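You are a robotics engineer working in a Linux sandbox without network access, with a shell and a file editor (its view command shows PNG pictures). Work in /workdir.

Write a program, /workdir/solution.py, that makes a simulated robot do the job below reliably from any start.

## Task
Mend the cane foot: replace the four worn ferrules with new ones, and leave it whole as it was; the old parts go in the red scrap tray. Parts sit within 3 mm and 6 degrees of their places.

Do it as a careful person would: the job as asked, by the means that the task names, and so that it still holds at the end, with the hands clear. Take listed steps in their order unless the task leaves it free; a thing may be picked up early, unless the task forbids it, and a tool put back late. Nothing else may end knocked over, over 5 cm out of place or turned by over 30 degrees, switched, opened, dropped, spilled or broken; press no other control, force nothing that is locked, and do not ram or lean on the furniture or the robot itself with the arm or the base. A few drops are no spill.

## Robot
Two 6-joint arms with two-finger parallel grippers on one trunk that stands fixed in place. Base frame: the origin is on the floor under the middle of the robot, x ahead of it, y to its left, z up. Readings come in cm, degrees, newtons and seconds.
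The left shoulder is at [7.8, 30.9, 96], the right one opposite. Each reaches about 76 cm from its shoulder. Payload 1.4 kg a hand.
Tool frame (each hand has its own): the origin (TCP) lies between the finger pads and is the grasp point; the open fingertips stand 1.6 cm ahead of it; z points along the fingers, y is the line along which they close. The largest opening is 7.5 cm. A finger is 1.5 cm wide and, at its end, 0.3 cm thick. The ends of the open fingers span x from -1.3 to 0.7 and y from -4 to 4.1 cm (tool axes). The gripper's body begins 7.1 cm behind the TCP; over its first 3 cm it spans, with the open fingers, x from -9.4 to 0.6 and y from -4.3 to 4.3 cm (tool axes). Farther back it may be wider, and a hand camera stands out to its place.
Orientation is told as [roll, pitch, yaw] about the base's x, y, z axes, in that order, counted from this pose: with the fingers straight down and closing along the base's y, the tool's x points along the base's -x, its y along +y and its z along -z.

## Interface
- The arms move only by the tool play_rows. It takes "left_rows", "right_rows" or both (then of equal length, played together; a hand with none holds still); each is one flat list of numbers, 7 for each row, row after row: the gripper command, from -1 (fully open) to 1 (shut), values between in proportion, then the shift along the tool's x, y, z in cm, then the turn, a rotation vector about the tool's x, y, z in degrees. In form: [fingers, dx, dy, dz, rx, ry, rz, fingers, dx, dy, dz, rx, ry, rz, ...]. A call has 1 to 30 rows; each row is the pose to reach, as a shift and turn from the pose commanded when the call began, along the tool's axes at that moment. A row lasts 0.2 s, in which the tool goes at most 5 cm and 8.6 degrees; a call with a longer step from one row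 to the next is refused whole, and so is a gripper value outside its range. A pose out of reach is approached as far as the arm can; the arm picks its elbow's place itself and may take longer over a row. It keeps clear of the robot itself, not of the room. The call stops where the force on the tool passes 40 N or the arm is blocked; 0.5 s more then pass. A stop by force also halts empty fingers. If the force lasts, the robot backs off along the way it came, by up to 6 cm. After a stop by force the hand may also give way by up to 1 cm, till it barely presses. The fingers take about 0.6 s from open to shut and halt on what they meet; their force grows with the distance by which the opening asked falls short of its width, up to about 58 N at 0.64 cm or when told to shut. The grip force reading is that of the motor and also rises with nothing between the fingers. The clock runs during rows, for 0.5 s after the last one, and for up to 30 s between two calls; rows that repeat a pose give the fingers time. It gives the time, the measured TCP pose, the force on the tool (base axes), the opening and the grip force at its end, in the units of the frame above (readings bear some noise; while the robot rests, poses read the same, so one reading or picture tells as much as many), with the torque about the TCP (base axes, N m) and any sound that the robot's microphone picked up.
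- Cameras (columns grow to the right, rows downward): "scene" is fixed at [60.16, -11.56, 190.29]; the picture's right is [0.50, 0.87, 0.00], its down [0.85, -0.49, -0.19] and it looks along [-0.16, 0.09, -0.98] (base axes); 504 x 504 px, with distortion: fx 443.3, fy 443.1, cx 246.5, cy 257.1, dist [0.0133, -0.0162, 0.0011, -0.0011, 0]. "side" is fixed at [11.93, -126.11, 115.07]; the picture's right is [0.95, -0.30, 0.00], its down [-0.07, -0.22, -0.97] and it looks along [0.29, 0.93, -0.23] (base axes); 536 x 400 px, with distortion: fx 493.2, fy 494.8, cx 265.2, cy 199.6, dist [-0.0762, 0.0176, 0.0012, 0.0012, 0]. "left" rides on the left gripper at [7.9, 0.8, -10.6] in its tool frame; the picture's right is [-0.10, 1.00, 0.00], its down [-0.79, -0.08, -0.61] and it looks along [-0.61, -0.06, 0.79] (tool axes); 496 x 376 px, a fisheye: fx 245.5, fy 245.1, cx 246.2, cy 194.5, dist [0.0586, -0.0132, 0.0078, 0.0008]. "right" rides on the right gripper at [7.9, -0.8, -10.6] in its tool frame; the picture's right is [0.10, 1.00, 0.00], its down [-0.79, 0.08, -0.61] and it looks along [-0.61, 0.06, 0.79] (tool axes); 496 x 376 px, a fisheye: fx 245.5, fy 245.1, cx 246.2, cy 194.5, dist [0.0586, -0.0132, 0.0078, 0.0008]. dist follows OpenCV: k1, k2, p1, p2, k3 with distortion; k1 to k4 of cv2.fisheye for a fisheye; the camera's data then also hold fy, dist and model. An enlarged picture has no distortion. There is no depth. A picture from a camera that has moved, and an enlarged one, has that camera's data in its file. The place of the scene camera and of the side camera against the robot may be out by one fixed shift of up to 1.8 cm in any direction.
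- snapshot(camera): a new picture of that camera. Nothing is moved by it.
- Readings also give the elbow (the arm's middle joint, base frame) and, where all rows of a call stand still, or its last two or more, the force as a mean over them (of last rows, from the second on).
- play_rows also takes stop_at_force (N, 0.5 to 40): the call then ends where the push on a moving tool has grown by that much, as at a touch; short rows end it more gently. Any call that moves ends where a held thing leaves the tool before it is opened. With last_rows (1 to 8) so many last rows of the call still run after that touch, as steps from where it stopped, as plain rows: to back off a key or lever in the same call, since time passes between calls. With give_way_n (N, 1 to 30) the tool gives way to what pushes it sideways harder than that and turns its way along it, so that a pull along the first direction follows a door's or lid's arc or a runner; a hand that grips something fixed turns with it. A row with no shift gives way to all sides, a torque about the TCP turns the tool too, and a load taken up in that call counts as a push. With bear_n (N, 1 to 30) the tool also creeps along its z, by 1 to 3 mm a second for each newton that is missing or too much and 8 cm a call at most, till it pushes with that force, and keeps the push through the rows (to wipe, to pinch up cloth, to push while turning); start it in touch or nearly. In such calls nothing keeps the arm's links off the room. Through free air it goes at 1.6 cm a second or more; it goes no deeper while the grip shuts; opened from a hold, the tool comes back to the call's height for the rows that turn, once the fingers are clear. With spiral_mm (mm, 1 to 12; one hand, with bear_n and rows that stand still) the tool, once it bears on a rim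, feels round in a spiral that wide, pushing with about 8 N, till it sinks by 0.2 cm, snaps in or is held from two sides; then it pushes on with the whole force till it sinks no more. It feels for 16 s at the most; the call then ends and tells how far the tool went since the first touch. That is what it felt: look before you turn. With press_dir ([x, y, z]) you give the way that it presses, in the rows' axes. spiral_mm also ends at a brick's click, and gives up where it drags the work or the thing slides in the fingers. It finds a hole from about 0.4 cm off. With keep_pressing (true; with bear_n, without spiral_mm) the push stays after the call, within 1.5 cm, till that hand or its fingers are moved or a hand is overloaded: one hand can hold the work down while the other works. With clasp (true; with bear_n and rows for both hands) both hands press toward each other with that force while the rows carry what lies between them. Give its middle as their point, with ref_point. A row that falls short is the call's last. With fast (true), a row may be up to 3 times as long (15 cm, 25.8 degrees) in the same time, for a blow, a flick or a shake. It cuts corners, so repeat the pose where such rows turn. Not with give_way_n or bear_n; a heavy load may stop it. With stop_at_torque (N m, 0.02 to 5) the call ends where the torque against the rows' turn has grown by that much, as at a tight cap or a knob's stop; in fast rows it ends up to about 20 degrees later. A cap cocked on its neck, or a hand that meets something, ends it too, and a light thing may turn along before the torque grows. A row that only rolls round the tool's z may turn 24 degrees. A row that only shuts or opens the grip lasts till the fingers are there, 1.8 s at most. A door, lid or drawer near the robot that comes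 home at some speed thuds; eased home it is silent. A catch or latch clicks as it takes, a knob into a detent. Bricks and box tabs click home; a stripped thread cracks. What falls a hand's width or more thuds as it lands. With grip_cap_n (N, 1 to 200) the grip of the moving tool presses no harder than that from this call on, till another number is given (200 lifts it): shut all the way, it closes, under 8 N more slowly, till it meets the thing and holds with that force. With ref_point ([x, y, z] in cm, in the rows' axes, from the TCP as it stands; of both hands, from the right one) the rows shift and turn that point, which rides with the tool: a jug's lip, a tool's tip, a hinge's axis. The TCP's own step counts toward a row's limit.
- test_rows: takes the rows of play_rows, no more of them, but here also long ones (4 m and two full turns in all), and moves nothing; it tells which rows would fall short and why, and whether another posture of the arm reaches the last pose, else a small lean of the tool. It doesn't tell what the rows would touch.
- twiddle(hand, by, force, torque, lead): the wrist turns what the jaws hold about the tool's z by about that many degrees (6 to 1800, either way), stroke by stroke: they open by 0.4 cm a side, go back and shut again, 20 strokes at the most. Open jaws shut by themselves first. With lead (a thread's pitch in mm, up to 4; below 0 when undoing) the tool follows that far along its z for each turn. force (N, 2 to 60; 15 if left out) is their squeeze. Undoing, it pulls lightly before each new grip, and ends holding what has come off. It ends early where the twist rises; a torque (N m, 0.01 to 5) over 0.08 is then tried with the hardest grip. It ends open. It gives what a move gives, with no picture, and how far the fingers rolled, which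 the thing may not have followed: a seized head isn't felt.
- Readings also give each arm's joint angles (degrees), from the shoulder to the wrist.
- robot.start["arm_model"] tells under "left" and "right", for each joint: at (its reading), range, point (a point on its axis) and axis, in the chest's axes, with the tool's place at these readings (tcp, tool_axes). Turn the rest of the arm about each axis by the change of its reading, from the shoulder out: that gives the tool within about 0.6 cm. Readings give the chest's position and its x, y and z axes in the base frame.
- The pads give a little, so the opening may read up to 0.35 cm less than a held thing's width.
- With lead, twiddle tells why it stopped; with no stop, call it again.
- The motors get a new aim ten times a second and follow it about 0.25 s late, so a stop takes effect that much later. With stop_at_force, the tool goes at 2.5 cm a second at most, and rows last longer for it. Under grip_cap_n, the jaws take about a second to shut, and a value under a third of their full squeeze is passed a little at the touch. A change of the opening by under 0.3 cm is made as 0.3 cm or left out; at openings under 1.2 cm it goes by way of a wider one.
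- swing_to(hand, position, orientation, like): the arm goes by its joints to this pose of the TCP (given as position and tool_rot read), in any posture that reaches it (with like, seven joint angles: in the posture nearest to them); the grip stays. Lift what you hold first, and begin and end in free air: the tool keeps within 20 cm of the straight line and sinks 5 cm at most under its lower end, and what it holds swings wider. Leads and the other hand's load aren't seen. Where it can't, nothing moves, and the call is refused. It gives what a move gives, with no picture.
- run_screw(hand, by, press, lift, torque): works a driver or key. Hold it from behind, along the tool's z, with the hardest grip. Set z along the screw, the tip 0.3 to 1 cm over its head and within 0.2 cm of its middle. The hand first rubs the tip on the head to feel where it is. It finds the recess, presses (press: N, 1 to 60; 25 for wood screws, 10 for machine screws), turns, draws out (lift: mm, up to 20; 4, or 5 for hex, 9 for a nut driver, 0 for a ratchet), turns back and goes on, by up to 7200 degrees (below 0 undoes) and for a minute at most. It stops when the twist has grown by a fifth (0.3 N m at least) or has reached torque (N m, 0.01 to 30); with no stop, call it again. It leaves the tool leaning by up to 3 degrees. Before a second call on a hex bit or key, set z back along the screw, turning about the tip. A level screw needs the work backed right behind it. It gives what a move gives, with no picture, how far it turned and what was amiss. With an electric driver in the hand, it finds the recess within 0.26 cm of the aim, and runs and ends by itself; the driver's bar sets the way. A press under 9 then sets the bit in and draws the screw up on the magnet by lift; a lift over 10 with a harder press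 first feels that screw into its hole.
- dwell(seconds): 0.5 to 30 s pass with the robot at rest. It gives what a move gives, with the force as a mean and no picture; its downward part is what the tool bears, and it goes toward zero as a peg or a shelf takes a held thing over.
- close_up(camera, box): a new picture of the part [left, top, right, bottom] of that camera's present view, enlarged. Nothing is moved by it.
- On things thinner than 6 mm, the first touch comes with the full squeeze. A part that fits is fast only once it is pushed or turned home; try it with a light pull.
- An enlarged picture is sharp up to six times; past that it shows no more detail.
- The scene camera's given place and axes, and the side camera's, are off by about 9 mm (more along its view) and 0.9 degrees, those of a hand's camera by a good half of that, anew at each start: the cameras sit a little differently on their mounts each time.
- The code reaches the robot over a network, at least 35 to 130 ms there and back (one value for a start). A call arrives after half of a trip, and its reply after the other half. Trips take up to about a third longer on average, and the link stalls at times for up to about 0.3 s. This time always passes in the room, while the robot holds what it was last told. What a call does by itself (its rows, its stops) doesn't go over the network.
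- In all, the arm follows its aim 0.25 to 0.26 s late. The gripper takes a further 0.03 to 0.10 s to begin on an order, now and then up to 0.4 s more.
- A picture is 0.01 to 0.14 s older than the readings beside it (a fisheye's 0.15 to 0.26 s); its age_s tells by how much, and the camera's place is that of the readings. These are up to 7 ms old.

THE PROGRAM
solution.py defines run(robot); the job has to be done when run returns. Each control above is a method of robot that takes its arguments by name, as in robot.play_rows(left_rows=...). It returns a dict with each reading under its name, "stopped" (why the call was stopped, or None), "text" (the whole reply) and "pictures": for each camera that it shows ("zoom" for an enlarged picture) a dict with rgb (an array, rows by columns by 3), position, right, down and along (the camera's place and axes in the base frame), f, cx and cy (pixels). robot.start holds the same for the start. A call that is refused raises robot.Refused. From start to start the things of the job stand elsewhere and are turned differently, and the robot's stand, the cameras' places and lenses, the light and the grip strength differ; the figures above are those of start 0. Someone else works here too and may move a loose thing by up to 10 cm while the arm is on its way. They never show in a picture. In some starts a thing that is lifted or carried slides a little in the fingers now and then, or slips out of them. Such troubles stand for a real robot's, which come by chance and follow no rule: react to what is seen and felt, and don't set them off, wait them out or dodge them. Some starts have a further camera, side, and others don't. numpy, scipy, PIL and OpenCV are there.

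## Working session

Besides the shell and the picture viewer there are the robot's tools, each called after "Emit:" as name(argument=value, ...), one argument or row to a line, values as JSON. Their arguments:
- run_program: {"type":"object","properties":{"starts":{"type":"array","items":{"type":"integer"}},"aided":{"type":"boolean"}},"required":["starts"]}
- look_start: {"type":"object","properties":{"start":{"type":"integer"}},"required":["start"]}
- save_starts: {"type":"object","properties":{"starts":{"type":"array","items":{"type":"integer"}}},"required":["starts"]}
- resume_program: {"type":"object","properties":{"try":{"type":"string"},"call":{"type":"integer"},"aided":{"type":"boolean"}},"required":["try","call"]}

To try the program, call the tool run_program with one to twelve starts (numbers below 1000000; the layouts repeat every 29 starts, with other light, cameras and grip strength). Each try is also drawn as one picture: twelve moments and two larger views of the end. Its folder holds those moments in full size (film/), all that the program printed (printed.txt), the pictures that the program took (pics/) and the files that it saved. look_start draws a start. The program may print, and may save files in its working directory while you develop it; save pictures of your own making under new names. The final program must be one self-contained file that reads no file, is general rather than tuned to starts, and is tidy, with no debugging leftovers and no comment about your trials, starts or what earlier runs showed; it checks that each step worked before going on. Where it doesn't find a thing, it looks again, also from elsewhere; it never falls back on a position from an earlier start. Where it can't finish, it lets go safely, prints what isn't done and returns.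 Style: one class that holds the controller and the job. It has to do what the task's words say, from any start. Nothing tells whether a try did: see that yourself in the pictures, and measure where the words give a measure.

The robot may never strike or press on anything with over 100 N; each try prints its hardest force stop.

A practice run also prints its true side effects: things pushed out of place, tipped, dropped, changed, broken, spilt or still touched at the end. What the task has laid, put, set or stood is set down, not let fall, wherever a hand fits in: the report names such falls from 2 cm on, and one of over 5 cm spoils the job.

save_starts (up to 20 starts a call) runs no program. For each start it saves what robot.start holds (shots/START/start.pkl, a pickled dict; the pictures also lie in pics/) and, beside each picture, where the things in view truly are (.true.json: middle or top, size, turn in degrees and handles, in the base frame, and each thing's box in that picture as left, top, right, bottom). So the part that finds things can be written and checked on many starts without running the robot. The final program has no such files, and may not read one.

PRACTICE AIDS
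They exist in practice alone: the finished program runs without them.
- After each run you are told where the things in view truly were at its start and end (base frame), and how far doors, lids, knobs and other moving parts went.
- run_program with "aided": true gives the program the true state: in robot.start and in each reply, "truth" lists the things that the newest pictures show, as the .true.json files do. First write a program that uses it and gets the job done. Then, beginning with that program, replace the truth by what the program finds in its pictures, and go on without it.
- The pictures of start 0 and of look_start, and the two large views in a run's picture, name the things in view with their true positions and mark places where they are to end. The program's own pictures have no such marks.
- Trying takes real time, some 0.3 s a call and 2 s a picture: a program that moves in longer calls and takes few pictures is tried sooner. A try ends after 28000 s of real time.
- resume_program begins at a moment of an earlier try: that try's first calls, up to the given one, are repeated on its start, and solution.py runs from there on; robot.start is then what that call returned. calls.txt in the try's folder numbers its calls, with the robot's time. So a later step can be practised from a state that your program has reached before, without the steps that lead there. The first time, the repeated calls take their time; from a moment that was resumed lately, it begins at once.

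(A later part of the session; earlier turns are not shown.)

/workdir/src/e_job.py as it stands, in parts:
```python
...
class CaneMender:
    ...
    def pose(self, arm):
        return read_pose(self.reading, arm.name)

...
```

Emit:
run_program(
  starts=[0,1,4,9,12,16,18,21],
  aided=true,
)

```text
start 0: the program ran to its end; ended at 434 s after 233 calls; force stops 0; side effects: none; picture: runs/014_start0/film.png
truly, at the start (base frame, cm): new ferrule middle [47.9, 19.8, 75.4], turned 174.0 degrees; new ferrule middle [51.4, 45.6, 75.4], turned 38.0 degrees; new ferrule middle [41.2, 43.3, 75.4], turned 124.0 degrees; new ferrule middle [60.8, -2.0, 75.4], turned -102.0 degrees; worn ferrule middle [42.5, -14.5, 84.4], turned -90.0 degrees; worn ferrule middle [54.5, -14.5, 84.4], turned -90.0 degrees; worn ferrule middle [42.5, -31.5, 84.4], turned -90.0 degrees; worn ferrule middle [54.5, -31.5, 84.4], turned -90.0 degrees; red scrap tray top [53.0, -44.5, 74.4], turned -90.0 degrees; peg board middle [48.9, 34.3, 75.3], turned -91.0 degrees; scrap tray middle [53.0, -44.5, 75.7], turned -90.0 degrees
truly, at the end (base frame, cm): new ferrule middle [42.5, -14.5, 84.4], turned 177.0 degrees; new ferrule middle [54.5, -14.5, 84.4], turned -135.0 degrees; new ferrule middle [54.5, -31.5, 84.4], turned 160.0 degrees; new ferrule middle [42.5, -31.5, 84.4], turned 166.0 degrees; worn ferrule middle [51.7, -42.7, 76.4], turned -98.0 degrees; worn ferrule middle [59.3, -42.8, 76.4], turned -90.0 degrees; worn ferrule middle [46.7, -42.5, 76.4], turned -90.0 degrees; worn ferrule middle [55.4, -46.9, 76.4], turned -90.0 degrees; red scrap tray top [53.0, -44.5, 74.4], turned -90.0 degrees; peg board middle [48.9, 34.3, 75.3], turned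 -91.0 degrees; scrap tray middle [53.0, -44.5, 75.7], turned -90.0 degrees
le 0.53 at [ 55.01 -14.56  85.82] d [ 0.57  0.34 -0.25] axis [0.47 0.21 0.86]
    218 t410 r at [ 54.52 -15.03  85.54] t 57 az 30 miss [ 0.05 -0.01  0.19] F [0.6, 0.7, 3.3] w 3.09 touch
      fit#219 ferrule 0.67 at [ 54.96 -14.62  84.5 ] d [-0.01 -0.    0.  ] axis [ 0.01 -0.04  1.  ]
      fit#219 ferrule 0.67 at [ 54.97 -14.61  84.5 ] d [-0.   0.   1.2] axis [ 0.01 -0.04  1.  ]
      fit#219 ferrule 0.68 at [ 54.95 -14.63  84.51] d [-0.28 -0.16 -0.02] axis [-0.   -0.04  1.  ]
      fit#219 ferrule 0.45 at [ 55.02 -14.58  84.42] d [ 0.3   0.19 -0.15] axis [0.36 0.14 0.92]
      fit#219 ferrule 0.37 at [ 54.96 -14.62  84.54] d [-0.5  -0.28 -0.13] axis [-0.46 -0.26  0.85]
      fit#219 ferrule 0.50 at [ 54.8  -14.7   84.57] d [ 0.29  0.19 -0.16] axis [0.45 0.2  0.87]
    221 t414 r at [ 54.8  -15.06  89.66] t 57 az 30 miss [ 0.36 -0.01  0.23] F [-0.1, -0.2, -2.9] w 4.99
press_home #221 t414 [ 54.78 -14.44  84.21]
    222 t416 r at [ 54.5  -14.85  90.55] t 24 az 15 miss [ 0.03 -0.33  0.19] F [-8.7, -4.8, -1.5] w 7.49
      fit#223 ferrule 0.89 at [ 54.   -14.69  84.05] d [-0.67 -0.22 -0.09] axis [ 0.06 -0.01  1.  ]
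    224 t418 r at [ 53.82 -14.62  85.16] t 21 az 15 miss [ 0.06  0.16 -0.05] F [-0.6, -0.1, 2.4] w 4.81
    226 t421 r at [ 53.8  -14.84  85.  ] t 21 az 15 miss [2.16 0.65 3.07] F [-4.0, -1.6, 10.1] w 3.04 touch
      HEARD 227 None ['heard: snap']
    227 t424 r at [ 53.94 -14.76  85.1 ] t 21 az 15 miss [0.95 0.35 1.33] F [-7.2, -2.0, -2.8] w 3.04 touch
    229 t427 r at [ 53.71 -14.89  89.84] t 20 az 15 miss [-0.23 -0.06 -0.24] F [-0.5, -0.3, -3.3] w 5.04
survey #229 t427
    230 t431 r at [ 20.88 -45.29 102.86] t 18 az -45 miss [-0.42  0.02  0.28] F [4.2, -1.4, 3.9] w 5.04
      tray#231 namespace(pos=array([ 53.02, -43.93,  73.81]), yaw=np.float64(0.027764862591777968), share=0.8305400372439479)
      loose#232 0.87 at [ 55.44 -46.92  75.17] d [-0.22  0.08 -0.14] axis [-0. -0.  1.]
      loose#232 0.93 at [ 51.73 -42.64  75.26] d [-0.61  0.36 -0.05] axis [-0. -0.  1.]
      loose#232 0.88 at [ 59.39 -42.88  75.18] d [-0.61  0.12 -0.13] axis [-0. -0.  1.]
      loose#233 0.95 at [ 46.77 -42.47  75.33] d [-0.56  0.2   0.02] axis [-0.   -0.01  1.  ]
   loose [([55.5, -46.7, 75.8], 'worn'), ([51.8, -42.5, 75.8], 'worn'), ([59.4, -42.7, 75.8], 'worn'), ([46.8, -42.3, 75.8], 'worn')] tray [ 53.02 -43.93  73.81] board [49.33 35.33 73.81]
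Done: four new ferrules are fitted, and the worn ones are in the scrap tray.
END calls 233 t 431 cpu 60 wall 1089

start 1: the program ran to its end; ended at 529 s after 279 calls; force stops 0; side effects: none; picture: runs/014_start1/film.png
truly, at the start (base frame, cm): new ferrule middle [42.3, 17.0, 75.4], turned -179.0 degrees; new ferrule middle [44.5, 47.8, 76.1], turned 104.0 degrees; new ferrule middle [51.6, 19.8, 75.4], turned -137.0 degrees; new ferrule middle [53.4, 54.0, 75.4], turned 108.0 degrees; worn ferrule middle [42.5, -4.5, 84.4], turned -90.0 degrees; worn ferrule middle [54.5, -4.5, 84.4], turned -90.0 degrees; worn ferrule middle [42.5, -21.5, 84.4], turned -90.0 degrees; worn ferrule middle [54.5, -21.5, 84.4], turned -90.0 degrees; red scrap tray top [58.4, -27.1, 74.4], turned -76.0 degrees; scrap tray middle [58.4, -27.1, 75.7], turned -76.0 degrees; peg board middle [52.4, 42.8, 75.3], turned -71.0 degrees
truly, at the end (base frame, cm): new ferrule middle [42.5, -21.5, 84.4], turned -171.0 degrees; new ferrule middle [54.5, -21.5, 84.4], turned -167.0 degrees; new ferrule middle [42.5, -4.5, 84.4], turned -153.0 degrees; new ferrule middle [54.5, -4.5, 84.4], turned 75.0 degrees; worn ferrule middle [58.7, -27.8, 76.4], turned -82.0 degrees; worn ferrule middle [53.7, -22.9, 76.4], turned -60.0 degrees; worn ferrule middle [52.6, -29.5, 76.4], turned -90.0 degrees; worn ferrule middle [63.3, -26.6, 76.4], turned -98.0 degrees; red scrap tray top [58.4, -26.9, 74.4], turned -77.0 degrees; peg board middle [52.4, 42.8, 75.3], turned -71.0 degrees
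0.21  0.92]
      fit#263 ferrule 0.50 at [54.53 -3.95 87.79] d [ 0.47  0.31 -0.26] axis [0.36 0.16 0.92]
    264 t505 r at [54.19 -4.37 87.71] t 57 az 30 miss [ 0.01 -0.02  0.03] F [0.0, 0.6, 3.6] w 3.1 touch
      fit#265 ferrule 0.61 at [54.58 -3.94 86.44] d [-0.02 -0.02  0.  ] axis [-0.01 -0.05  1.  ]
      fit#265 ferrule 0.61 at [54.58 -3.94 86.44] d [-0.02 -0.02  1.2 ] axis [-0.01 -0.05  1.  ]
      fit#265 ferrule 0.61 at [54.57 -3.95 86.53] d [-0.38 -0.23  0.07] axis [-0.15 -0.12  0.98]
      fit#265 ferrule 0.56 at [53.92 -4.3  86.55] d [-0.36 -0.18  0.01] axis [0.32 0.14 0.94]
      fit#265 ferrule 0.44 at [54.76 -3.84 86.5 ] d [-0.5  -0.29 -0.12] axis [-0.44 -0.26  0.86]
      fit#265 ferrule 0.55 at [54.5  -3.98 86.46] d [ 0.48  0.32 -0.32] axis [0.34 0.15 0.93]
    267 t508 r at [54.47 -4.35 92.24] t 58 az 30 miss [0.2  0.02 0.46] F [-0.8, 0.3, -3.6] w 4.99
press_home #267 t508 [54.84 -3.41 84.46]
    268 t511 r at [54.58 -3.67 90.56] t 33 az 30 miss [-0.01 -0.12  0.01] F [-11.0, -5.6, -2.2] w 7.49
      fit#269 ferrule 0.78 at [54.51 -3.38 85.28] d [ 0.3  -0.82 -0.1 ] axis [-0.03 -0.07  1.  ]
    270 t512 r at [54.08 -3.49 85.88] t 36 az 30 miss [-0.15  0.11 -0.48] F [8.2, 4.6, -1.4] w 4.8
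    271 t514 r at [54.08 -3.74 85.98] t 36 az 30 miss [-0.15 -0.14 -0.38] F [2.1, 1.0, -3.4] w 4.8 touch
    273 t518 r at [54.17 -4.21 85.45] t 35 az 29 miss [3.12 1.53 3.99] F [1.7, 1.6, 9.9] w 3.01 touch
      HEARD 274 None ['heard: snap']
    274 t521 r at [54.31 -4.17 85.71] t 36 az 29 miss [1.28 0.67 2.01] F [-6.7, -2.5, 0.1] w 3.01 touch
    276 t524 r at [54.15 -4.14 90.91] t 35 az 29 miss [0.01 0.09 0.27] F [-1.0, 0.4, -3.6] w 4.99
survey #276 t524
    277 t528 r at [ 21.14 -45.22 102.94] t 19 az -44 miss [-0.18  0.1   0.36] F [2.7, -1.5, 4.2] w 4.99
      tray#278 namespace(pos=array([ 59.16, -25.72,  74.06]), yaw=np.float64(0.24706022674332717), share=0.8367346938775511)
      loose#279 0.90 at [ 63.99 -25.94  75.3 ] d [-0.68  0.06 -0.25] axis [-0.    0.03  1.  ]
      loose#279 0.91 at [ 59.33 -27.21  75.28] d [-0.67  0.12 -0.28] axis [-0.    0.03  1.  ]
      loose#279 0.94 at [ 53.21 -28.95  75.33] d [-0.79  0.05 -0.23] axis [-0.    0.02  1.  ]
   loose [([63.9, -25.7, 76.1], 'worn'), ([59.3, -26.9, 76.1], 'worn'), ([53.2, -28.7, 76.1], 'worn'), ([53.7, -23.0, 76.7], 'worn')] tray [ 59.16 -25.72  74.06] board [52.   42.67 74.06]
Done: four new ferrules are fitted, and the worn ones are in the scrap tray.
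END calls 279 t 528 cpu 73 wall 1362

start 4: the program ran to its end; ended at 383 s after 234 calls; force stops 0; side effects: none; picture: runs/014_start4/film.png
truly, at the start (base frame, cm): new ferrule middle [8.9, 57.0, 76.0], turned 89.0 degrees; new ferrule middle [23.6, 62.5, 75.4], turned -174.0 degrees; new ferrule middle [22.0, 45.8, 75.4], turned -53.0 degrees; new ferrule middle [28.9, 29.8, 75.4], turned -102.0 degrees; worn ferrule middle [40.3, 19.8, 84.4], turned -45.0 degrees; worn ferrule middle [48.8, 28.3, 84.4], turned -45.0 degrees; worn ferrule middle [52.3, 7.8, 84.4], turned -45.0 degrees; worn ferrule middle [60.8, 16.3, 84.4], turned -45.0 degrees; red scrap tray top [56.1, 31.7, 74.4], turned -115.0 degrees; peg board middle [15.0, 52.3, 75.3], turned -41.0 degrees; scrap tray middle [56.1, 31.7, 75.7], turned -115.0 degrees; cane leaflet middle [66.1, 53.9, 87.3], turned -46.0 degrees
truly, at the end (base frame, cm): new ferrule middle [52.3, 7.8, 84.4], turned 91.0 degrees; new ferrule middle [48.8, 28.3, 84.4], turned -156.0 degrees; new ferrule middle [40.3, 19.8, 84.4], turned 180.0 degrees; new ferrule middle [60.8, 16.3, 84.4], turned 178.0 degrees; worn ferrule middle [53.0, 31.3, 76.4], turned -42.0 degrees; worn ferrule middle [52.3, 35.6, 76.4], turned -30.0 degrees; worn ferrule middle [61.5, 29.5, 76.4], turned -52.0 degrees; worn ferrule middle [56.2, 26.6, 76.4], turned -15.0 degrees; red scrap tray top [56.1, 31.8, 74.4], turned -115.0 degrees
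3] F [0.0, 0.1, 3.7] w 3.1 touch
      fit#213 ferrule 0.93 at [61.25 15.95 86.57] d [-0.02  0.01  0.02] axis [ 0.   -0.06  1.  ]
    214 t356 l at [60.53 15.88 89.45] t 45 az 8 miss [-0.34  0.04 -0.69] F [-0.5, 0.4, -4.0] w 3.1 touch
    215 t359 l at [60.9  15.94 88.94] t 46 az 8 miss [ 0.12 -0.02  0.06] F [-0.9, 0.9, 2.6] w 3.1
      fit#216 ferrule 0.92 at [61.32 16.05 87.22] d [ 0.02  0.   -0.01] axis [-0.   -0.05  1.  ]
      fit#216 rod 0.81 at [61.12 16.15 84.68] d [-0.04 -0.05 -0.15] axis [ 0.01 -0.04  1.  ]
    217 t361 l at [60.84 15.94 87.52] t 46 az 8 miss [-0.06  0.    0.03] F [1.0, 0.0, 2.8] w 3.1 touch
      fit#218 ferrule 0.93 at [61.26 16.02 85.96] d [-0.01  0.    0.01] axis [-0.   -0.05  1.  ]
    219 t363 l at [60.83 15.91 86.2 ] t 46 az 8 miss [-0.01 -0.03  0.17] F [0.0, 0.0, 4.1] w 3.1 touch
      fit#220 ferrule 0.92 at [61.23 16.04 84.58] d [0.02 0.01 0.  ] axis [-0.02 -0.05  1.  ]
    222 t366 l at [60.65 15.75 89.68] t 45 az 7 miss [-0.12 -0.07 -0.23] F [2.1, 0.5, -2.8] w 5.0
press_home #222 t366 [60.98 16.53 84.19]
    223 t368 l at [60.54 16.54 90.14] t 33 az -15 miss [-0.16 -0.06 -0.15] F [-14.3, 2.0, -2.6] w 7.5
      fit#224 ferrule 0.94 at [60.97 16.52 84.09] d [-0.15  0.14 -0.05] axis [ 0.   -0.04  1.  ]
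    225 t370 l at [60.77 16.64 85.3 ] t 33 az -15 miss [0.07 0.09 0.11] F [0.7, 0.3, 3.1] w 4.81
    227 t373 l at [60.54 16.   85.1 ] t 32 az -16 miss [ 3.16 -1.03  4.3 ] F [3.2, 0.2, 10.9] w 3.08 touch
      STOP 229 stopped in row 7 (left hand): the arm was blocked; the commanded pose is now the measured one ['heard: snap']
    229 t376 l at [60.71 16.15 85.22] t 33 az -16 miss [ 1.36 -0.15  1.87] F [-7.8, 1.9, -1.3] w 3.08 touch
    231 t378 l at [60.64 16.18 89.91] t 32 az -16 miss [-0.05  0.06 -0.32] F [0.1, -0.6, -4.1] w 4.98
survey #231 t378
    232 t382 l at [ 22.43  16.03 103.03] t 19 az -40 miss [-0.17 -0.07  0.47] F [2.7, -1.7, 2.6] w 4.98
      tray#233 namespace(pos=array([55.91, 31.82, 73.79]), yaw=np.float64(2.684721917602128), share=0.8039927404718693)
      loose#234 0.96 at [61.79 29.96 75.32] d [0.13 0.3  0.03] axis [0.01 0.   1.  ]
      loose#234 0.98 at [56.39 27.07 75.37] d [0.06 0.41 0.08] axis [ 0. -0.  1.]
   loose [([61.7, 29.8, 75.8], 'worn'), ([56.3, 26.9, 75.8], 'worn'), ([53.1, 31.7, 75.8], 'worn'), ([52.4, 36.0, 75.8], 'worn')] tray [55.91 31.82 73.79] board [49.    7.67 73.79]
Done: four new ferrules are fitted, and the worn ones are in the scrap tray.
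END calls 234 t 382 cpu 71 wall 1063

start 9: the program ran to its end; ended at 623 s after 345 calls; force stops 1, the hardest at 40 N; side effects: none; picture: runs/014_start9/film.png
truly, at the start (base frame, cm): new ferrule middle [58.5, 32.3, 76.6], turned -92.0 degrees; new ferrule middle [47.3, 19.7, 75.4], turned 76.0 degrees; new ferrule middle [52.1, 22.3, 75.4], turned 177.0 degrees; new ferrule middle [53.7, 6.3, 75.4], turned 174.0 degrees; worn ferrule middle [42.5, -14.5, 84.4], turned -90.0 degrees; worn ferrule middle [54.5, -14.5, 84.4], turned -90.0 degrees; worn ferrule middle [42.5, -31.5, 84.4], turned -90.0 degrees; worn ferrule middle [54.5, -31.5, 84.4], turned -90.0 degrees; red scrap tray top [60.3, -38.1, 74.4], turned 65.0 degrees; scrap tray middle [60.3, -38.1, 75.7], turned 65.0 degrees
truly, at the end (base frame, cm): new ferrule middle [42.5, -14.5, 84.4], turned 160.0 degrees; new ferrule middle [42.5, -31.5, 84.4], turned -173.0 degrees; new ferrule middle [48.5, -48.6, 75.4], turned -34.0 degrees; new ferrule middle [52.2, 6.0, 75.4], turned -171.0 degrees; worn ferrule middle [54.0, -39.3, 76.4], turned -97.0 degrees; worn ferrule middle [63.7, -37.1, 76.4], turned -74.0 degrees; worn ferrule middle [61.0, -39.5, 76.4], turned -89.0 degrees; worn ferrule middle [63.6, -42.3, 75.8], turned -75.0 degrees; red scrap tray top [60.3, -38.1, 74.4], turned 65.0 degrees
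d [-0.66  0.01  0.06] axis [-0.97  0.21  0.13]
      loose#339 0.38 at [ 72.91 -14.17  75.69] d [0.57 0.17 0.11] axis [0.27 0.95 0.15]
      loose#340 0.51 at [36.54 35.45 75.64] d [-0.12  0.78  0.06] axis [-0.13 -0.98  0.14]
      loose#341 0.50 at [ 72.29 -17.27  75.51] d [ 0.63  1.06 -0.07] axis [ 0.43  0.89 -0.15]
    342 t622 l at [33.87  7.24 99.72] t 5 az -41 miss [ 0.29  0.39 -0.36] F [-6.7, 5.4, -4.6] w 4.25
      loose#344 0.80 at [49.26  7.39 75.78] d [-0.08  0.06  0.2 ] axis [ 0.13 -0.97  0.21]
      loose#345 0.71 at [ 42.51 -20.37  75.67] d [1.18 0.63 0.09] axis [-0.99  0.09  0.12]
   loose [([49.1, -48.6, 75.6], 'new'), ([52.3, 5.9, 75.5], 'new'), ([54.7, -39.5, 76.1], 'worn'), ([64.4, -37.2, 76.1], 'worn'), ([64.3, -42.3, 75.5], 'worn'), ([61.6, -39.6, 76.1], 'worn'), ([49.3, 7.4, 75.7], 'new')] tray [ 60.93 -37.65  74.08] board [62.   33.67 74.08]
fetch #345 t622 [49.33  7.37 75.68] [ 55.05 -31.5   84.48]
plan_pick #345 t622 [49.33  7.37 75.68] [ 55.05 -31.5   84.48]
   -> right hold [0.54 0.   1.44] [-0.71 -0.   -0.71] cpu 3.3
Traceback (most recent call last):
  File "solution.py", line 1632, in run
    Logged(robot).run()
    ~~~~~~~~~~~~~~~~~^^
  File "solution.py", line 1543, in run
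    busy = self.attempt(self.step)
  File "solution.py", line 1534, in attempt
    return action()
  File "solution.py", line 1496, in step
    self.fetch(min(spares, key=effort), leg)
    ~~~~~~~~~~^^^^^^^^^^^^^^^^^^^^^^^^^^^^^^
  File "solution.py", line 1620, in method
    r = getattr(CaneMender, name)(self, *a, **k)
  File "solution.py", line 1339, in fetch
    self.hover(arm, ferrule.pos - rot @ hold.pos, rot, without=[ferrule])
    ~~~~~~~~~~^^^^^^^^^^^^^^^^^^^^^^^^^^^^^^^^^^^^^^^^^^^^^^^^^^^^^^^^^^^
  File "solution.py", line 953, in hover
    self.park(other)
    ~~~~~~~~~^^^^^^^
  File "solution.py", line 967, in park
    self.travel(arm, goal)
    ~~~~~~~~~~~^^^^^^^^^^^
  File "solution.py", line 947, in travel
    self.follow(arm, [stretch[1:] for stretch in stretches])
    ~~~~~~~~~~~^^^^^^^^^^^^^^^^^^^^^^^^^^^^^^^^^^^^^^^^^^^^^
  File "solution.py", line 1612, in follow
    ok = super().follow(arm, stretches, pace, touch)
  File "solution.py", line 905, in follow
    stopped = self.send(arm, np.array(aims[1:] + aims[-1:]))
  File "solution.py", line 1601, in send
    if _t() > 620: raise TimeoutError("development cap")
                   ^^^^^^^^^^^^^^^^^^^^^^^^^^^^^^^^^^^^^
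TimeoutError: development cap

END calls 345 t 622 cpu 131 wall 1548

start 12: the program ran to its end; ended at 627 s after 480 calls; force stops 0; side effects: quad tip on the floor; picture: runs/014_start12/film.png
truly, at the start (base frame, cm): new ferrule middle [47.0, 4.4, 75.4], turned -73.0 degrees; new ferrule middle [63.8, 3.3, 75.4], turned -136.0 degrees; new ferrule middle [46.1, 23.8, 76.0], turned -128.0 degrees; new ferrule middle [44.4, 44.6, 75.4], turned 148.0 degrees; worn ferrule middle [42.5, -14.5, 84.4], turned -90.0 degrees; worn ferrule middle [54.5, -14.5, 84.4], turned -90.0 degrees; worn ferrule middle [42.5, -31.5, 84.4], turned -90.0 degrees; worn ferrule middle [54.5, -31.5, 84.4], turned -90.0 degrees; red scrap tray top [57.9, -40.0, 74.4], turned -114.0 degrees; peg board middle [53.5, 29.1, 75.3], turned -59.0 degrees
truly, at the end (base frame, cm): new ferrule middle [36.8, -8.2, 1.4], turned -151.0 degrees; new ferrule middle [63.8, 3.3, 75.4], turned -136.0 degrees; new ferrule middle [42.5, -31.5, 84.4], turned 167.0 degrees; new ferrule middle [44.4, 44.6, 75.4], turned 148.0 degrees; worn ferrule middle [61.6, -44.1, 76.4], turned -112.0 degrees; worn ferrule middle [61.9, -37.5, 76.4], turned -58.0 degrees; worn ferrule middle [56.3, -41.8, 76.4], turned -90.0 degrees; worn ferrule middle [51.6, -39.4, 76.4], turned -104.0 degrees; red scrap tray top [57.9, -40.0, 74.4], turned -114.0 degrees; peg board middle [53.5, 29.1, 75.3], turned -59.0 degrees
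69 0.95 at [44.9  44.87 75.28] d [-0.44 -0.79  0.02] axis [0.5  0.85 0.14]
      loose#470 0.93 at [64.28  3.23 74.76] d [ 0.28 -0.44 -0.5 ] axis [-0.04  0.99  0.14]
      loose#471 0.94 at [ 61.91 -44.42  75.11] d [-0.42  0.25 -0.15] axis [-0.01 -0.01  1.  ]
      loose#472 0.91 at [ 62.25 -37.82  75.02] d [-0.41  0.18 -0.24] axis [-0.01 -0.01  1.  ]
      loose#473 0.95 at [ 56.57 -42.1   75.01] d [-0.43  0.23 -0.25] axis [-0.01 -0.01  1.  ]
      loose#474 0.58 at [42.49 52.3  75.91] d [0.15 1.3  0.65] axis [0.03 0.86 0.5 ]
      loose#475 0.97 at [ 51.81 -39.65  75.17] d [ 0.81 -0.32 -0.09] axis [-0.01 -0.01  1.  ]
      loose#476 0.37 at [ 34.34 -16.93  75.33] d [1.   0.4  0.07] axis [0.83 0.54 0.12]
      loose#477 0.44 at [37.11 15.57 75.54] d [-0.23  0.91  0.28] axis [-0.17  0.97  0.14]
      loose#478 0.37 at [73.49 14.44 75.32] d [ 0.82 -0.56  0.06] axis [ 0.21 -0.97  0.14]
      loose#479 0.45 at [37.15 15.84 74.93] d [-0.52 -1.16 -0.32] axis [-0.18  0.98  0.13]
    480 t627 l at [ 24.55  40.68 102.19] t 17 az 30 miss [-0.21 -0.14 -0.37] F [-1.6, 1.3, -3.9] w 7.49
Traceback (most recent call last):
  File "solution.py", line 1632, in run
    Logged(robot).run()
    ~~~~~~~~~~~~~~~~~^^
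  File "solution.py", line 1543, in run
    busy = self.attempt(self.step)
  File "solution.py", line 1534, in attempt
    return action()
  File "solution.py", line 1487, in step
    self.survey()
    ~~~~~~~~~~~^^
  File "solution.py", line 1620, in method
    r = getattr(CaneMender, name)(self, *a, **k)
  File "solution.py", line 1084, in survey
    for k, view in enumerate(chain(self.scene_views(), self.hand_views())):
                   ~~~~~~~~~^^^^^^^^^^^^^^^^^^^^^^^^^^^^^^^^^^^^^^^^^^^^^^
  File "solution.py", line 1012, in scene_views
    self.park(arm, wanted)
    ~~~~~~~~~^^^^^^^^^^^^^
  File "solution.py", line 967, in park
    self.travel(arm, goal)
    ~~~~~~~~~~~^^^^^^^^^^^
  File "solution.py", line 947, in travel
    self.follow(arm, [stretch[1:] for stretch in stretches])
    ~~~~~~~~~~~^^^^^^^^^^^^^^^^^^^^^^^^^^^^^^^^^^^^^^^^^^^^^
  File "solution.py", line 1612, in follow
    ok = super().follow(arm, stretches, pace, touch)
  File "solution.py", line 905, in follow
    stopped = self.send(arm, np.array(aims[1:] + aims[-1:]))
  File "solution.py", line 1601, in send
    if _t() > 620: raise TimeoutError("development cap")
                   ^^^^^^^^^^^^^^^^^^^^^^^^^^^^^^^^^^^^^
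TimeoutError: development cap

END calls 480 t 627 cpu 234 wall 1646

start 16: the program ran to its end; ended at 450 s after 243 calls; force stops 0; side effects: none; picture: runs/014_start16/film.png
truly, at the start (base frame, cm): new ferrule middle [51.2, 14.6, 75.4], turned 64.0 degrees; new ferrule middle [41.2, 18.4, 75.4], turned -106.0 degrees; new ferrule middle [54.5, 17.8, 75.4], turned 130.0 degrees; new ferrule middle [48.6, 31.1, 76.6], turned 115.0 degrees; worn ferrule middle [42.5, -9.5, 84.4], turned -90.0 degrees; worn ferrule middle [54.5, -9.5, 84.4], turned -90.0 degrees; worn ferrule middle [42.5, -26.5, 84.4], turned -90.0 degrees; worn ferrule middle [54.5, -26.5, 84.4], turned -90.0 degrees; red scrap tray top [61.0, -33.1, 74.4], turned -79.0 degrees; peg board middle [54.5, 31.4, 75.3], turned -73.0 degrees
truly, at the end (base frame, cm): new ferrule middle [42.5, -9.5, 84.4], turned 167.0 degrees; new ferrule middle [54.5, -26.5, 84.4], turned -154.0 degrees; new ferrule middle [42.5, -26.5, 84.4], turned 28.0 degrees; new ferrule middle [54.5, -9.5, 84.4], turned -166.0 degrees; worn ferrule middle [60.3, -34.6, 76.4], turned -92.0 degrees; worn ferrule middle [66.4, -35.3, 76.4], turned -98.0 degrees; worn ferrule middle [54.6, -35.6, 76.4], turned -83.0 degrees; worn ferrule middle [65.0, -29.1, 76.4], turned -83.0 degrees; red scrap tray top [61.1, -33.1, 74.4], turned -79.0 degrees
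] F [0.2, 0.5, 3.2] w 3.1
      fit#224 ferrule 0.78 at [55.14 -8.98 87.85] d [ 0.22  0.11 -0.1 ] axis [-0.01 -0.02  1.  ]
      fit#224 rod 0.87 at [54.91 -9.16 85.61] d [-0.15 -0.09  0.15] axis [-0.02 -0.03  1.  ]
    225 t425 r at [54.55 -9.34 89.43] t 47 az 23 miss [ 0.03  0.09 -0.21] F [1.2, 2.1, 2.8] w 3.1
      fit#226 ferrule 0.80 at [54.95 -9.14 87.96] d [ 0.  0. -0.] axis [-0.   -0.02  1.  ]
      fit#226 rod 0.82 at [54.9  -9.22 85.54] d [-0.01 -0.06 -0.07] axis [-0.02 -0.03  1.  ]
    227 t427 r at [54.58 -9.39 88.17] t 47 az 23 miss [ 0.03 -0.05  0.06] F [0.5, 1.0, 3.9] w 3.1 touch
      fit#228 ferrule 0.81 at [54.99 -9.17 86.74] d [-0. -0.  0.] axis [-0.   -0.01  1.  ]
    229 t429 r at [54.56 -9.43 86.8 ] t 47 az 23 miss [-0.02 -0.04  0.03] F [-1.0, 1.0, 2.4] w 3.1 touch
      fit#230 ferrule 0.76 at [54.95 -9.18 85.37] d [-0.  0.  0.] axis [ 0.   -0.02  1.  ]
    232 t432 r at [54.89 -9.52 91.05] t 48 az 22 miss [0.31 0.01 0.29] F [-0.1, 0.7, -5.1] w 5.0
press_home #232 t432 [54.81 -9.2  84.48]
    233 t434 r at [54.47 -9.33 90.93] t 28 az 22 miss [-0.05 -0.01  0.32] F [-11.1, -5.0, -2.2] w 7.49
      fit#234 ferrule 0.89 at [54.51 -9.19 84.7 ] d [-0.16 -0.11 -0.11] axis [ 0.   -0.02  1.  ]
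    235 t436 r at [54.27 -9.35 85.92] t 27 az 23 miss [ 0.04 -0.01  0.09] F [-1.4, 1.7, 3.8] w 4.79
    237 t439 r at [54.32 -9.52 85.72] t 27 az 22 miss [2.61 1.05 3.54] F [3.1, 2.5, 12.7] w 3.06 touch
      HEARD 238 None ['heard: snap']
    238 t442 r at [54.37 -9.47 85.94] t 27 az 22 miss [1.02 0.47 1.67] F [-7.5, -2.2, -2.2] w 3.06 touch
    240 t445 r at [54.65 -9.36 91.12] t 28 az 22 miss [0.29 0.03 0.2 ] F [-0.4, 1.1, -3.0] w 5.05
survey #240 t445
    241 t449 r at [ 21.   -45.04 102.86] t 19 az -45 miss [-0.31  0.28  0.3 ] F [3.7, -1.0, 3.8] w 5.05
      tray#242 namespace(pos=array([ 61.08, -32.31,  74.08]), yaw=np.float64(0.20739250645138163), share=0.8058608058608059)
      loose#243 0.96 at [ 60.76 -34.35  75.6 ] d [-0.24 -0.02  0.02] axis [ 0.01 -0.01  1.  ]
      loose#243 0.96 at [ 65.46 -28.83  75.55] d [-0.2  -0.16 -0.03] axis [ 0.01 -0.01  1.  ]
      loose#243 0.95 at [ 66.88 -35.02  75.55] d [-0.12 -0.02 -0.03] axis [ 0.01 -0.01  1.  ]
   loose [([60.6, -34.2, 76.1], 'worn'), ([65.2, -28.6, 76.1], 'worn'), ([66.7, -34.8, 76.1], 'worn'), ([55.1, -35.6, 76.6], 'worn')] tray [ 61.08 -32.31  74.08] board [54.   32.   74.08]
Done: four new ferrules are fitted, and the worn ones are in the scrap tray.
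END calls 243 t 449 cpu 72 wall 1208

start 18: the program ran to its end; ended at 439 s after 230 calls; force stops 0; side effects: none; picture: runs/014_start18/film.png
truly, at the start (base frame, cm): new ferrule middle [55.3, 14.6, 75.4], turned 133.0 degrees; new ferrule middle [61.9, 33.2, 75.4], turned -164.0 degrees; new ferrule middle [53.1, 18.0, 76.0], turned -104.0 degrees; new ferrule middle [42.7, 41.3, 75.4], turned -139.0 degrees; worn ferrule middle [42.5, -14.5, 84.4], turned -90.0 degrees; worn ferrule middle [54.5, -14.5, 84.4], turned -90.0 degrees; worn ferrule middle [42.5, -31.5, 84.4], turned -90.0 degrees; worn ferrule middle [54.5, -31.5, 84.4], turned -90.0 degrees; red scrap tray top [56.2, -40.2, 74.4], turned 35.0 degrees; peg board middle [49.6, 27.8, 75.3], turned -98.0 degrees; scrap tray middle [56.2, -40.2, 75.7], turned 35.0 degrees
truly, at the end (base frame, cm): new ferrule middle [42.5, -31.5, 84.4], turned -175.0 degrees; new ferrule middle [54.5, -31.5, 84.4], turned 137.0 degrees; new ferrule middle [42.5, -14.5, 84.4], turned 28.0 degrees; new ferrule middle [54.5, -14.5, 84.4], turned 171.0 degrees; worn ferrule middle [61.8, -40.6, 76.4], turned -100.0 degrees; worn ferrule middle [50.3, -39.1, 76.4], turned -60.0 degrees; worn ferrule middle [55.5, -42.4, 76.4], turned -90.0 degrees; worn ferrule middle [59.1, -47.5, 76.4], turned -122.0 degrees; red scrap tray top [56.2, -40.2, 74.4], turned 35.0 degrees; peg board middle [49.6, 27.8, 75.3], turned -98.0 degrees
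 [ 55.19 -14.61  84.23] d [-0.03  0.    0.03] axis [0.05 0.05 1.  ]
    214 t416 r at [ 54.85 -14.78  85.92] t 49 az 30 miss [-0.04 -0.01  0.1 ] F [0.3, 0.2, 3.7] w 3.11 touch
      fit#215 ferrule 0.76 at [ 55.36 -14.47  85.36] d [0.   0.01 0.  ] axis [0.03 0.03 1.  ]
    216 t418 r at [ 54.86 -14.81  84.64] t 49 az 30 miss [ 0.01 -0.03  0.07] F [0.8, 0.5, 3.7] w 3.11 touch
      fit#217 ferrule 0.69 at [ 55.31 -14.51  84.17] d [-0.03 -0.02  0.06] axis [-0.03 -0.01  1.  ]
      fit#217 ferrule 0.68 at [ 55.3  -14.53  84.13] d [-0.05 -0.04  1.22] axis [0.03 0.03 1.  ]
      fit#217 ferrule 0.68 at [ 55.32 -14.5   84.17] d [-0.11 -0.06  0.05] axis [-0.04 -0.01  1.  ]
      fit#217 ferrule 0.53 at [ 55.37 -14.48  84.11] d [ 0.1   0.05 -0.04] axis [0.4  0.31 0.86]
      fit#217 ferrule 0.39 at [ 55.4  -14.46  84.16] d [-0.1  -0.07  0.01] axis [-0.38 -0.18  0.91]
      fit#217 ferrule 0.54 at [ 55.41 -14.45  84.1 ] d [ 0.2   0.13 -0.11] axis [0.41 0.32 0.85]
    219 t421 r at [ 55.13 -14.92  88.93] t 50 az 29 miss [ 0.22 -0.05  0.32] F [-0.5, -0.1, -3.8] w 5.0
press_home #219 t421 [ 54.41 -14.88  84.09]
    220 t423 r at [ 54.24 -14.82  90.52] t 21 az 15 miss [0.15 0.15 0.27] F [-10.0, -5.1, -1.7] w 7.5
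      fit#221 ferrule 0.66 at [ 54.36 -14.92  84.09] d [-0.19  0.03 -0.02] axis [0.06 0.05 1.  ]
    222 t425 r at [ 54.32 -14.84  85.36] t 17 az 15 miss [0.22 0.1  0.08] F [-7.4, -4.9, 0.6] w 4.8
    224 t428 r at [ 54.13 -14.64  85.2 ] t 17 az 15 miss [1.74 0.58 2.96] F [3.4, 1.1, 10.4] w 3.06 touch
      HEARD 225 None ['heard: snap']
    225 t431 r at [ 54.29 -14.67  85.25] t 17 az 15 miss [0.84 0.16 1.23] F [-6.5, -2.8, -1.8] w 3.06 touch
    227 t434 r at [ 54.21 -14.79  89.53] t 16 az 15 miss [-0.08 -0.12 -0.73] F [-7.4, -3.1, -2.3] w 4.96
survey #227 t434
    228 t438 r at [ 21.69 -44.95 102.65] t 19 az -45 miss [0.36 0.37 0.09] F [3.0, -1.3, 3.3] w 4.96
      tray#229 namespace(pos=array([ 56.16, -40.13,  73.69]), yaw=np.float64(2.182698418775977), share=0.8071428571428572)
      loose#230 0.97 at [ 55.78 -43.23  75.2 ] d [0.12 0.1  0.02] axis [-0.01 -0.01  1.  ]
      loose#230 0.97 at [ 50.51 -39.84  75.26] d [-0.16 -0.17  0.07] axis [-0.02 -0.    1.  ]
   loose [([55.6, -42.9, 75.7], 'worn'), ([50.4, -39.6, 75.7], 'worn'), ([61.0, -40.2, 76.4], 'worn'), ([58.2, -46.6, 76.3], 'worn')] tray [ 56.16 -40.13  73.69] board [49.   27.33 73.69]
Done: four new ferrules are fitted, and the worn ones are in the scrap tray.
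END calls 230 t 438 cpu 65 wall 1126

start 21: the program ran to its end; ended at 545 s after 315 calls; force stops 0; side effects: none; picture: runs/014_start21/film.png
truly, at the start (base frame, cm): new ferrule middle [55.5, 26.8, 75.4], turned -30.0 degrees; new ferrule middle [42.8, 30.0, 75.4], turned -151.0 degrees; new ferrule middle [48.1, 16.2, 75.4], turned -169.0 degrees; new ferrule middle [43.3, 53.7, 75.4], turned 38.0 degrees; worn ferrule middle [37.5, -4.5, 84.4], turned -90.0 degrees; worn ferrule middle [49.5, -4.5, 84.4], turned -90.0 degrees; worn ferrule middle [37.5, -21.5, 84.4], turned -90.0 degrees; worn ferrule middle [49.5, -21.5, 84.4], turned -90.0 degrees; red scrap tray top [48.9, -30.7, 74.4], turned 23.0 degrees; peg board middle [45.0, 42.0, 75.3], turned -90.0 degrees; scrap tray middle [48.9, -30.7, 75.7], turned 23.0 degrees
truly, at the end (base frame, cm): new ferrule middle [37.5, -21.5, 84.4], turned -112.0 degrees; new ferrule middle [37.5, -4.5, 84.4], turned -135.0 degrees; new ferrule middle [49.5, -4.5, 84.4], turned -132.0 degrees; new ferrule middle [49.5, -21.5, 84.4], turned -112.0 degrees; worn ferrule middle [50.8, -30.7, 76.4], turned -98.0 degrees; worn ferrule middle [47.4, -26.0, 76.4], turned -77.0 degrees; worn ferrule middle [44.2, -31.2, 76.4], turned -90.0 degrees; worn ferrule middle [48.8, -35.3, 76.4], turned -90.0 degrees; red scrap tray top [48.9, -30.7, 74.4], turned 23.0 degrees; peg board middle [45.0, 42.0, 75.3], turned -90.0 degrees; scrap tray middle [48.9, -30.7, 75.7], turned 23.0 degrees
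, 4.0] w 2.95
      fit#295 ferrule 0.84 at [50.03 -3.98 88.2 ] d [ 0.08  0.05 -0.02] axis [-0.01 -0.03  1.  ]
      fit#295 rod 0.88 at [49.67 -4.16 85.37] d [-0.32 -0.2  -0.16] axis [ 0.04 -0.04  1.  ]
    296 t520 r at [49.17 -4.8  89.57] t 58 az 30 miss [-0.02 -0.05  0.01] F [0.3, 0.8, 3.6] w 3.06
      fit#297 ferrule 0.89 at [49.75 -4.21 87.98] d [ 0.06  0.04 -0.01] axis [ 0.02 -0.05  1.  ]
      fit#297 rod 0.86 at [49.71 -4.16 85.39] d [0.04 0.   0.02] axis [ 0.04 -0.04  1.  ]
    298 t522 r at [49.25 -4.8  88.21] t 58 az 30 miss [0.08 0.   0.13] F [-0.5, 0.8, 4.6] w 3.1 touch
      fit#299 ferrule 0.90 at [49.78 -4.29 86.62] d [-0.02 -0.01  0.01] axis [ 0.   -0.05  1.  ]
    300 t523 r at [49.38 -4.72 87.47] t 59 az 30 miss [0.13 0.08 0.7 ] F [-2.3, -0.6, 6.5] w 3.1 touch
      fit#301 ferrule 0.87 at [49.82 -4.22 85.89] d [-0.1  -0.06  0.01] axis [ 0.07 -0.02  1.  ]
    303 t526 r at [49.47 -4.85 91.2 ] t 59 az 30 miss [ 0.13 -0.08  0.36] F [-0.4, 0.8, -4.7] w 5.0
press_home #303 t526 [49.87 -4.23 84.38]
    304 t528 r at [49.51 -4.39 90.63] t 21 az 30 miss [-0.06  0.01  0.09] F [-10.1, -5.7, -3.3] w 7.49
      fit#305 ferrule 0.89 at [48.81 -4.4  84.54] d [-0.84 -0.31 -0.18] axis [ 0.03 -0.    1.  ]
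    306 t530 r at [48.64 -4.47 85.78] t 20 az 30 miss [0.08 0.11 0.07] F [0.7, -1.4, 2.7] w 4.79
    308 t533 r at [48.74 -4.65 85.59] t 20 az 30 miss [1.77 1.08 2.93] F [-5.9, -3.6, 8.6] w 3.06 touch
      HEARD 309 None ['heard: snap']
    309 t536 r at [48.82 -4.6  85.72] t 20 az 30 miss [0.76 0.46 1.32] F [1.3, 0.0, 0.0] w 3.06 touch
    311 t538 r at [48.71 -4.61 90.49] t 19 az 30 miss [-0.08 -0.08 -0.23] F [0.5, -1.0, -2.9] w 4.97
survey #311 t538
    312 t542 r at [ 21.09 -45.6  103.18] t 19 az -45 miss [-0.23 -0.27  0.61] F [3.4, -1.3, 2.6] w 4.97
      tray#313 namespace(pos=array([ 49.04, -30.15,  73.98]), yaw=np.float64(1.9618142255551287), share=0.8295880149812734)
      loose#314 0.95 at [ 49.6  -35.22  75.38] d [ 0.27 -0.22 -0.1 ] axis [-0.01 -0.    1.  ]
      loose#314 0.95 at [ 51.56 -30.51  75.45] d [ 0.23 -0.18 -0.03] axis [-0.01 -0.    1.  ]
      loose#315 0.95 at [ 48.16 -25.79  75.43] d [ 0.16 -0.45 -0.05] axis [-0.01 -0.    1.  ]
   loose [([49.4, -35.1, 76.0], 'worn'), ([51.4, -30.4, 76.0], 'worn'), ([48.0, -25.7, 76.0], 'worn'), ([44.7, -31.0, 76.0], 'worn')] tray [ 49.04 -30.15  73.98] board [45.33 42.33 73.98]
Done: four new ferrules are fitted, and the worn ones are in the scrap tray.
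END calls 315 t 542 cpu 99 wall 1311
```

```bash
cd /workdir && cat > dev/tr.sh <<'EOF'
#!/bin/bash
# short story of runs
for r in "$@"; do f=runs/$r/trace.txt; [ -f $f ] || f=runs/$r/printed.txt
echo "== $r"; grep -E "^(pull_off|scrap|fetch|lay_down|put_on|press_home|survey|Trouble|Done|Not done|END)|STOP|HEARD.*(thud|crack)" $f | sed -E 's/^(pull_off|scrap|fetch|lay_down|put_on|press_home|survey) #([0-9]+) t([0-9]+).*/\1#\2/; s/; the commanded pose.*one//; s/^ +//; s/stopped in row [0-9]+ //' | tr '\n' ' ' | sed 's/pull_off/pull/g; s/press_home/press/g; s/lay_down/lay/g'; echo; done
EOF
chmod +x dev/tr.sh; dev/tr.sh 014_start{0,1,4,9,12,16,18,21}
```

```text
== 014_start0
pull#8 scrap#14 pull#19 scrap#25 pull#30 scrap#36 pull#41 scrap#48 survey#53 fetch#61 lay#67 fetch#71 put_on#77 press#98 fetch#107 lay#113 fetch#117 put_on#124 press#140 fetch#148 lay#155 fetch#159 put_on#166 press#178 fetch#186 lay#192 fetch#196 put_on#204 press#221 survey#229 Done: four new ferrules are fitted, and the worn ones are in the scrap tray. END calls 233 t 431 cpu 60 wall 1089 
== 014_start1
pull#8 scrap#14 pull#19 scrap#26 pull#31 Trouble: something holds the right arm back survey#33 pull#39 scrap#46 pull#51 scrap#58 survey#63 fetch#69 lay#75 fetch#79 put_on#86 press#119 fetch#129 lay#135 fetch#139 put_on#146 press#163 fetch#172 lay#178 fetch#182 put_on#189 press#215 STOP 223 (right hand): the arm was blocked ['heard: snap'] fetch#225 lay#232 fetch#236 lay#243 fetch#248 put_on#253 press#267 survey#276 Done: four new ferrules are fitted, and the worn ones are in the scrap tray. END calls 279 t 528 cpu 73 wall 1362 
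== 014_start4
pull#8 scrap#14 pull#19 scrap#26 pull#31 scrap#38 pull#43 STOP 50 (left hand): the arm was blocked ['heard: pop'] scrap#51 survey#56 fetch#75 Trouble: something holds the left arm back survey#80 fetch#99 lay#104 fetch#108 put_on#114 press#126 fetch#134 put_on#139 press#158 fetch#167 put_on#172 press#184 STOP 191 (left hand): the arm was blocked ['heard: snap'] fetch#193 put_on#198 press#222 STOP 229 (left hand): the arm was blocked ['heard: snap'] survey#231 Done: four new ferrules are fitted, and the worn ones are in the scrap tray. END calls 234 t 382 cpu 71 wall 1063 
== 014_start9
pull#8 scrap#14 pull#19 scrap#26 pull#31 Trouble: no ferrule is to be seen on a leg survey#34 pull#39 STOP 46 (right hand): the arm was blocked [] STOP 48 (right hand): the arm was blocked ['heard: pop'] scrap#49 pull#54 scrap#61 survey#66 fetch#71 STOP 75 (left hand): the force on the tool passed its limit at 40 N (the readings are from after the stop) [] Trouble: the left arm was (left hand): the force on the tool passed its limit at 40 N (the readings are from after the stop) survey#76 fetch#81 lay#86 fetch#90 put_on#97 press#113 fetch#121 lay#127 fetch#131 put_on#139 Trouble: the bare leg is not to be seen lay#166 survey#170 press#175 Trouble: no ferrule is to be seen on a leg survey#177 fetch#182 put_on#188 Trouble: a ferrule has shifted in the fingers lay#205 survey#209 press#214 Trouble: no ferrule is to be seen on a leg survey#217 fetch#222 put_on#228 Trouble: the bare leg is not to be seen lay#239 survey#243 press#248 Trouble: no ferrule is to be seen on a leg survey#250 fetch#255 Trouble: a ferrule is not where it was seen survey#258 fetch#263 lay#268 fetch#272 put_on#280 press#301 fetch#309 STOP 315 (right hand): the held thing left the tool [] Trouble: the right hand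 shut on 0.0 cm, which is no ferrule survey#317 fetch#345 END calls 345 t 622 cpu 131 wall 1548 
== 014_start12
pull#8 scrap#14 pull#19 scrap#26 pull#31 scrap#38 pull#43 scrap#50 survey#55 fetch#64 lay#70 STOP 72 (right hand): the held thing left the tool ['heard: thud, thud'] Trouble: the right arm was (right hand): the held thing left the tool survey#74 fetch#107 Trouble: a ferrule is not where it was seen survey#110 fetch#144 lay#150 survey#154 fetch#189 put_on#198 press#210 fetch#219 Trouble: a ferrule is not where it was seen survey#222 fetch#257 Trouble: a ferrule is not where it was seen survey#260 fetch#301 Trouble: no way to pick up a ferrule survey#301 fetch#342 Trouble: no way to pick up a ferrule survey#342 fetch#383 Trouble: no way to pick up a ferrule survey#383 fetch#424 Trouble: no way to pick up a ferrule survey#424 fetch#465 Trouble: no way to pick up a ferrule survey#465 END calls 480 t 627 cpu 234 wall 1646 
== 014_start16
pull#8 scrap#14 pull#19 scrap#26 pull#31 scrap#37 pull#42 scrap#49 survey#54 fetch#60 lay#67 fetch#71 put_on#79 press#99 fetch#108 Trouble: a ferrule is not where it was seen survey#112 fetch#118 lay#123 fetch#127 put_on#134 press#146 fetch#154 lay#160 fetch#164 put_on#172 press#191 fetch#200 lay#206 fetch#210 put_on#218 press#232 survey#240 Done: four new ferrules are fitted, and the worn ones are in the scrap tray. END calls 243 t 449 cpu 72 wall 1208 
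== 014_start18
pull#8 scrap#14 pull#19 scrap#26 pull#31 scrap#38 pull#43 scrap#50 survey#55 fetch#61 lay#66 fetch#70 put_on#77 press#94 fetch#102 lay#108 survey#113 fetch#119 put_on#124 press#138 fetch#146 lay#152 STOP 155 (left hand): the held thing left the tool [] fetch#157 put_on#164 press#179 fetch#187 lay#193 fetch#197 put_on#205 press#219 survey#227 Done: four new ferrules are fitted, and the worn ones are in the scrap tray. END calls 230 t 438 cpu 65 wall 1126 
== 014_start21
pull#8 scrap#15 pull#20 scrap#27 pull#32 scrap#38 pull#43 STOP 50 (right hand): the arm was blocked [] STOP 52 (right hand): the arm was blocked [] STOP 54 (right hand): the arm was blocked [] Trouble: a worn ferrule doesn't come off survey#57 pull#64 STOP 71 (right hand): the arm was blocked [] STOP 73 (right hand): the arm was blocked [] STOP 75 (right hand): the arm was blocked [] Trouble: a worn ferrule doesn't come off survey#78 pull#85 STOP 93 (right hand): the arm was blocked [] STOP 95 (right hand): the arm was blocked [] Trouble: a worn ferrule doesn't come off survey#98 pull#105 STOP 112 (right hand): the arm was blocked [] STOP 114 (right hand): the arm was blocked ['heard: pop'] scrap#115 survey#120 fetch#128 Trouble: a ferrule is not where it was seen survey#131 fetch#139 lay#145 fetch#149 put_on#157 press#176 fetch#184 lay#191 fetch#195 put_on#202 press#223 fetch#231 lay#238 fetch#242 put_on#250 press#266 fetch#274 lay#281 fetch#285 put_on#291 press#303 survey#311 Done: four new ferrules are fitted, and the worn ones are in the scrap tray. END calls 315 t 542 cpu 99 wall 1311 
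```

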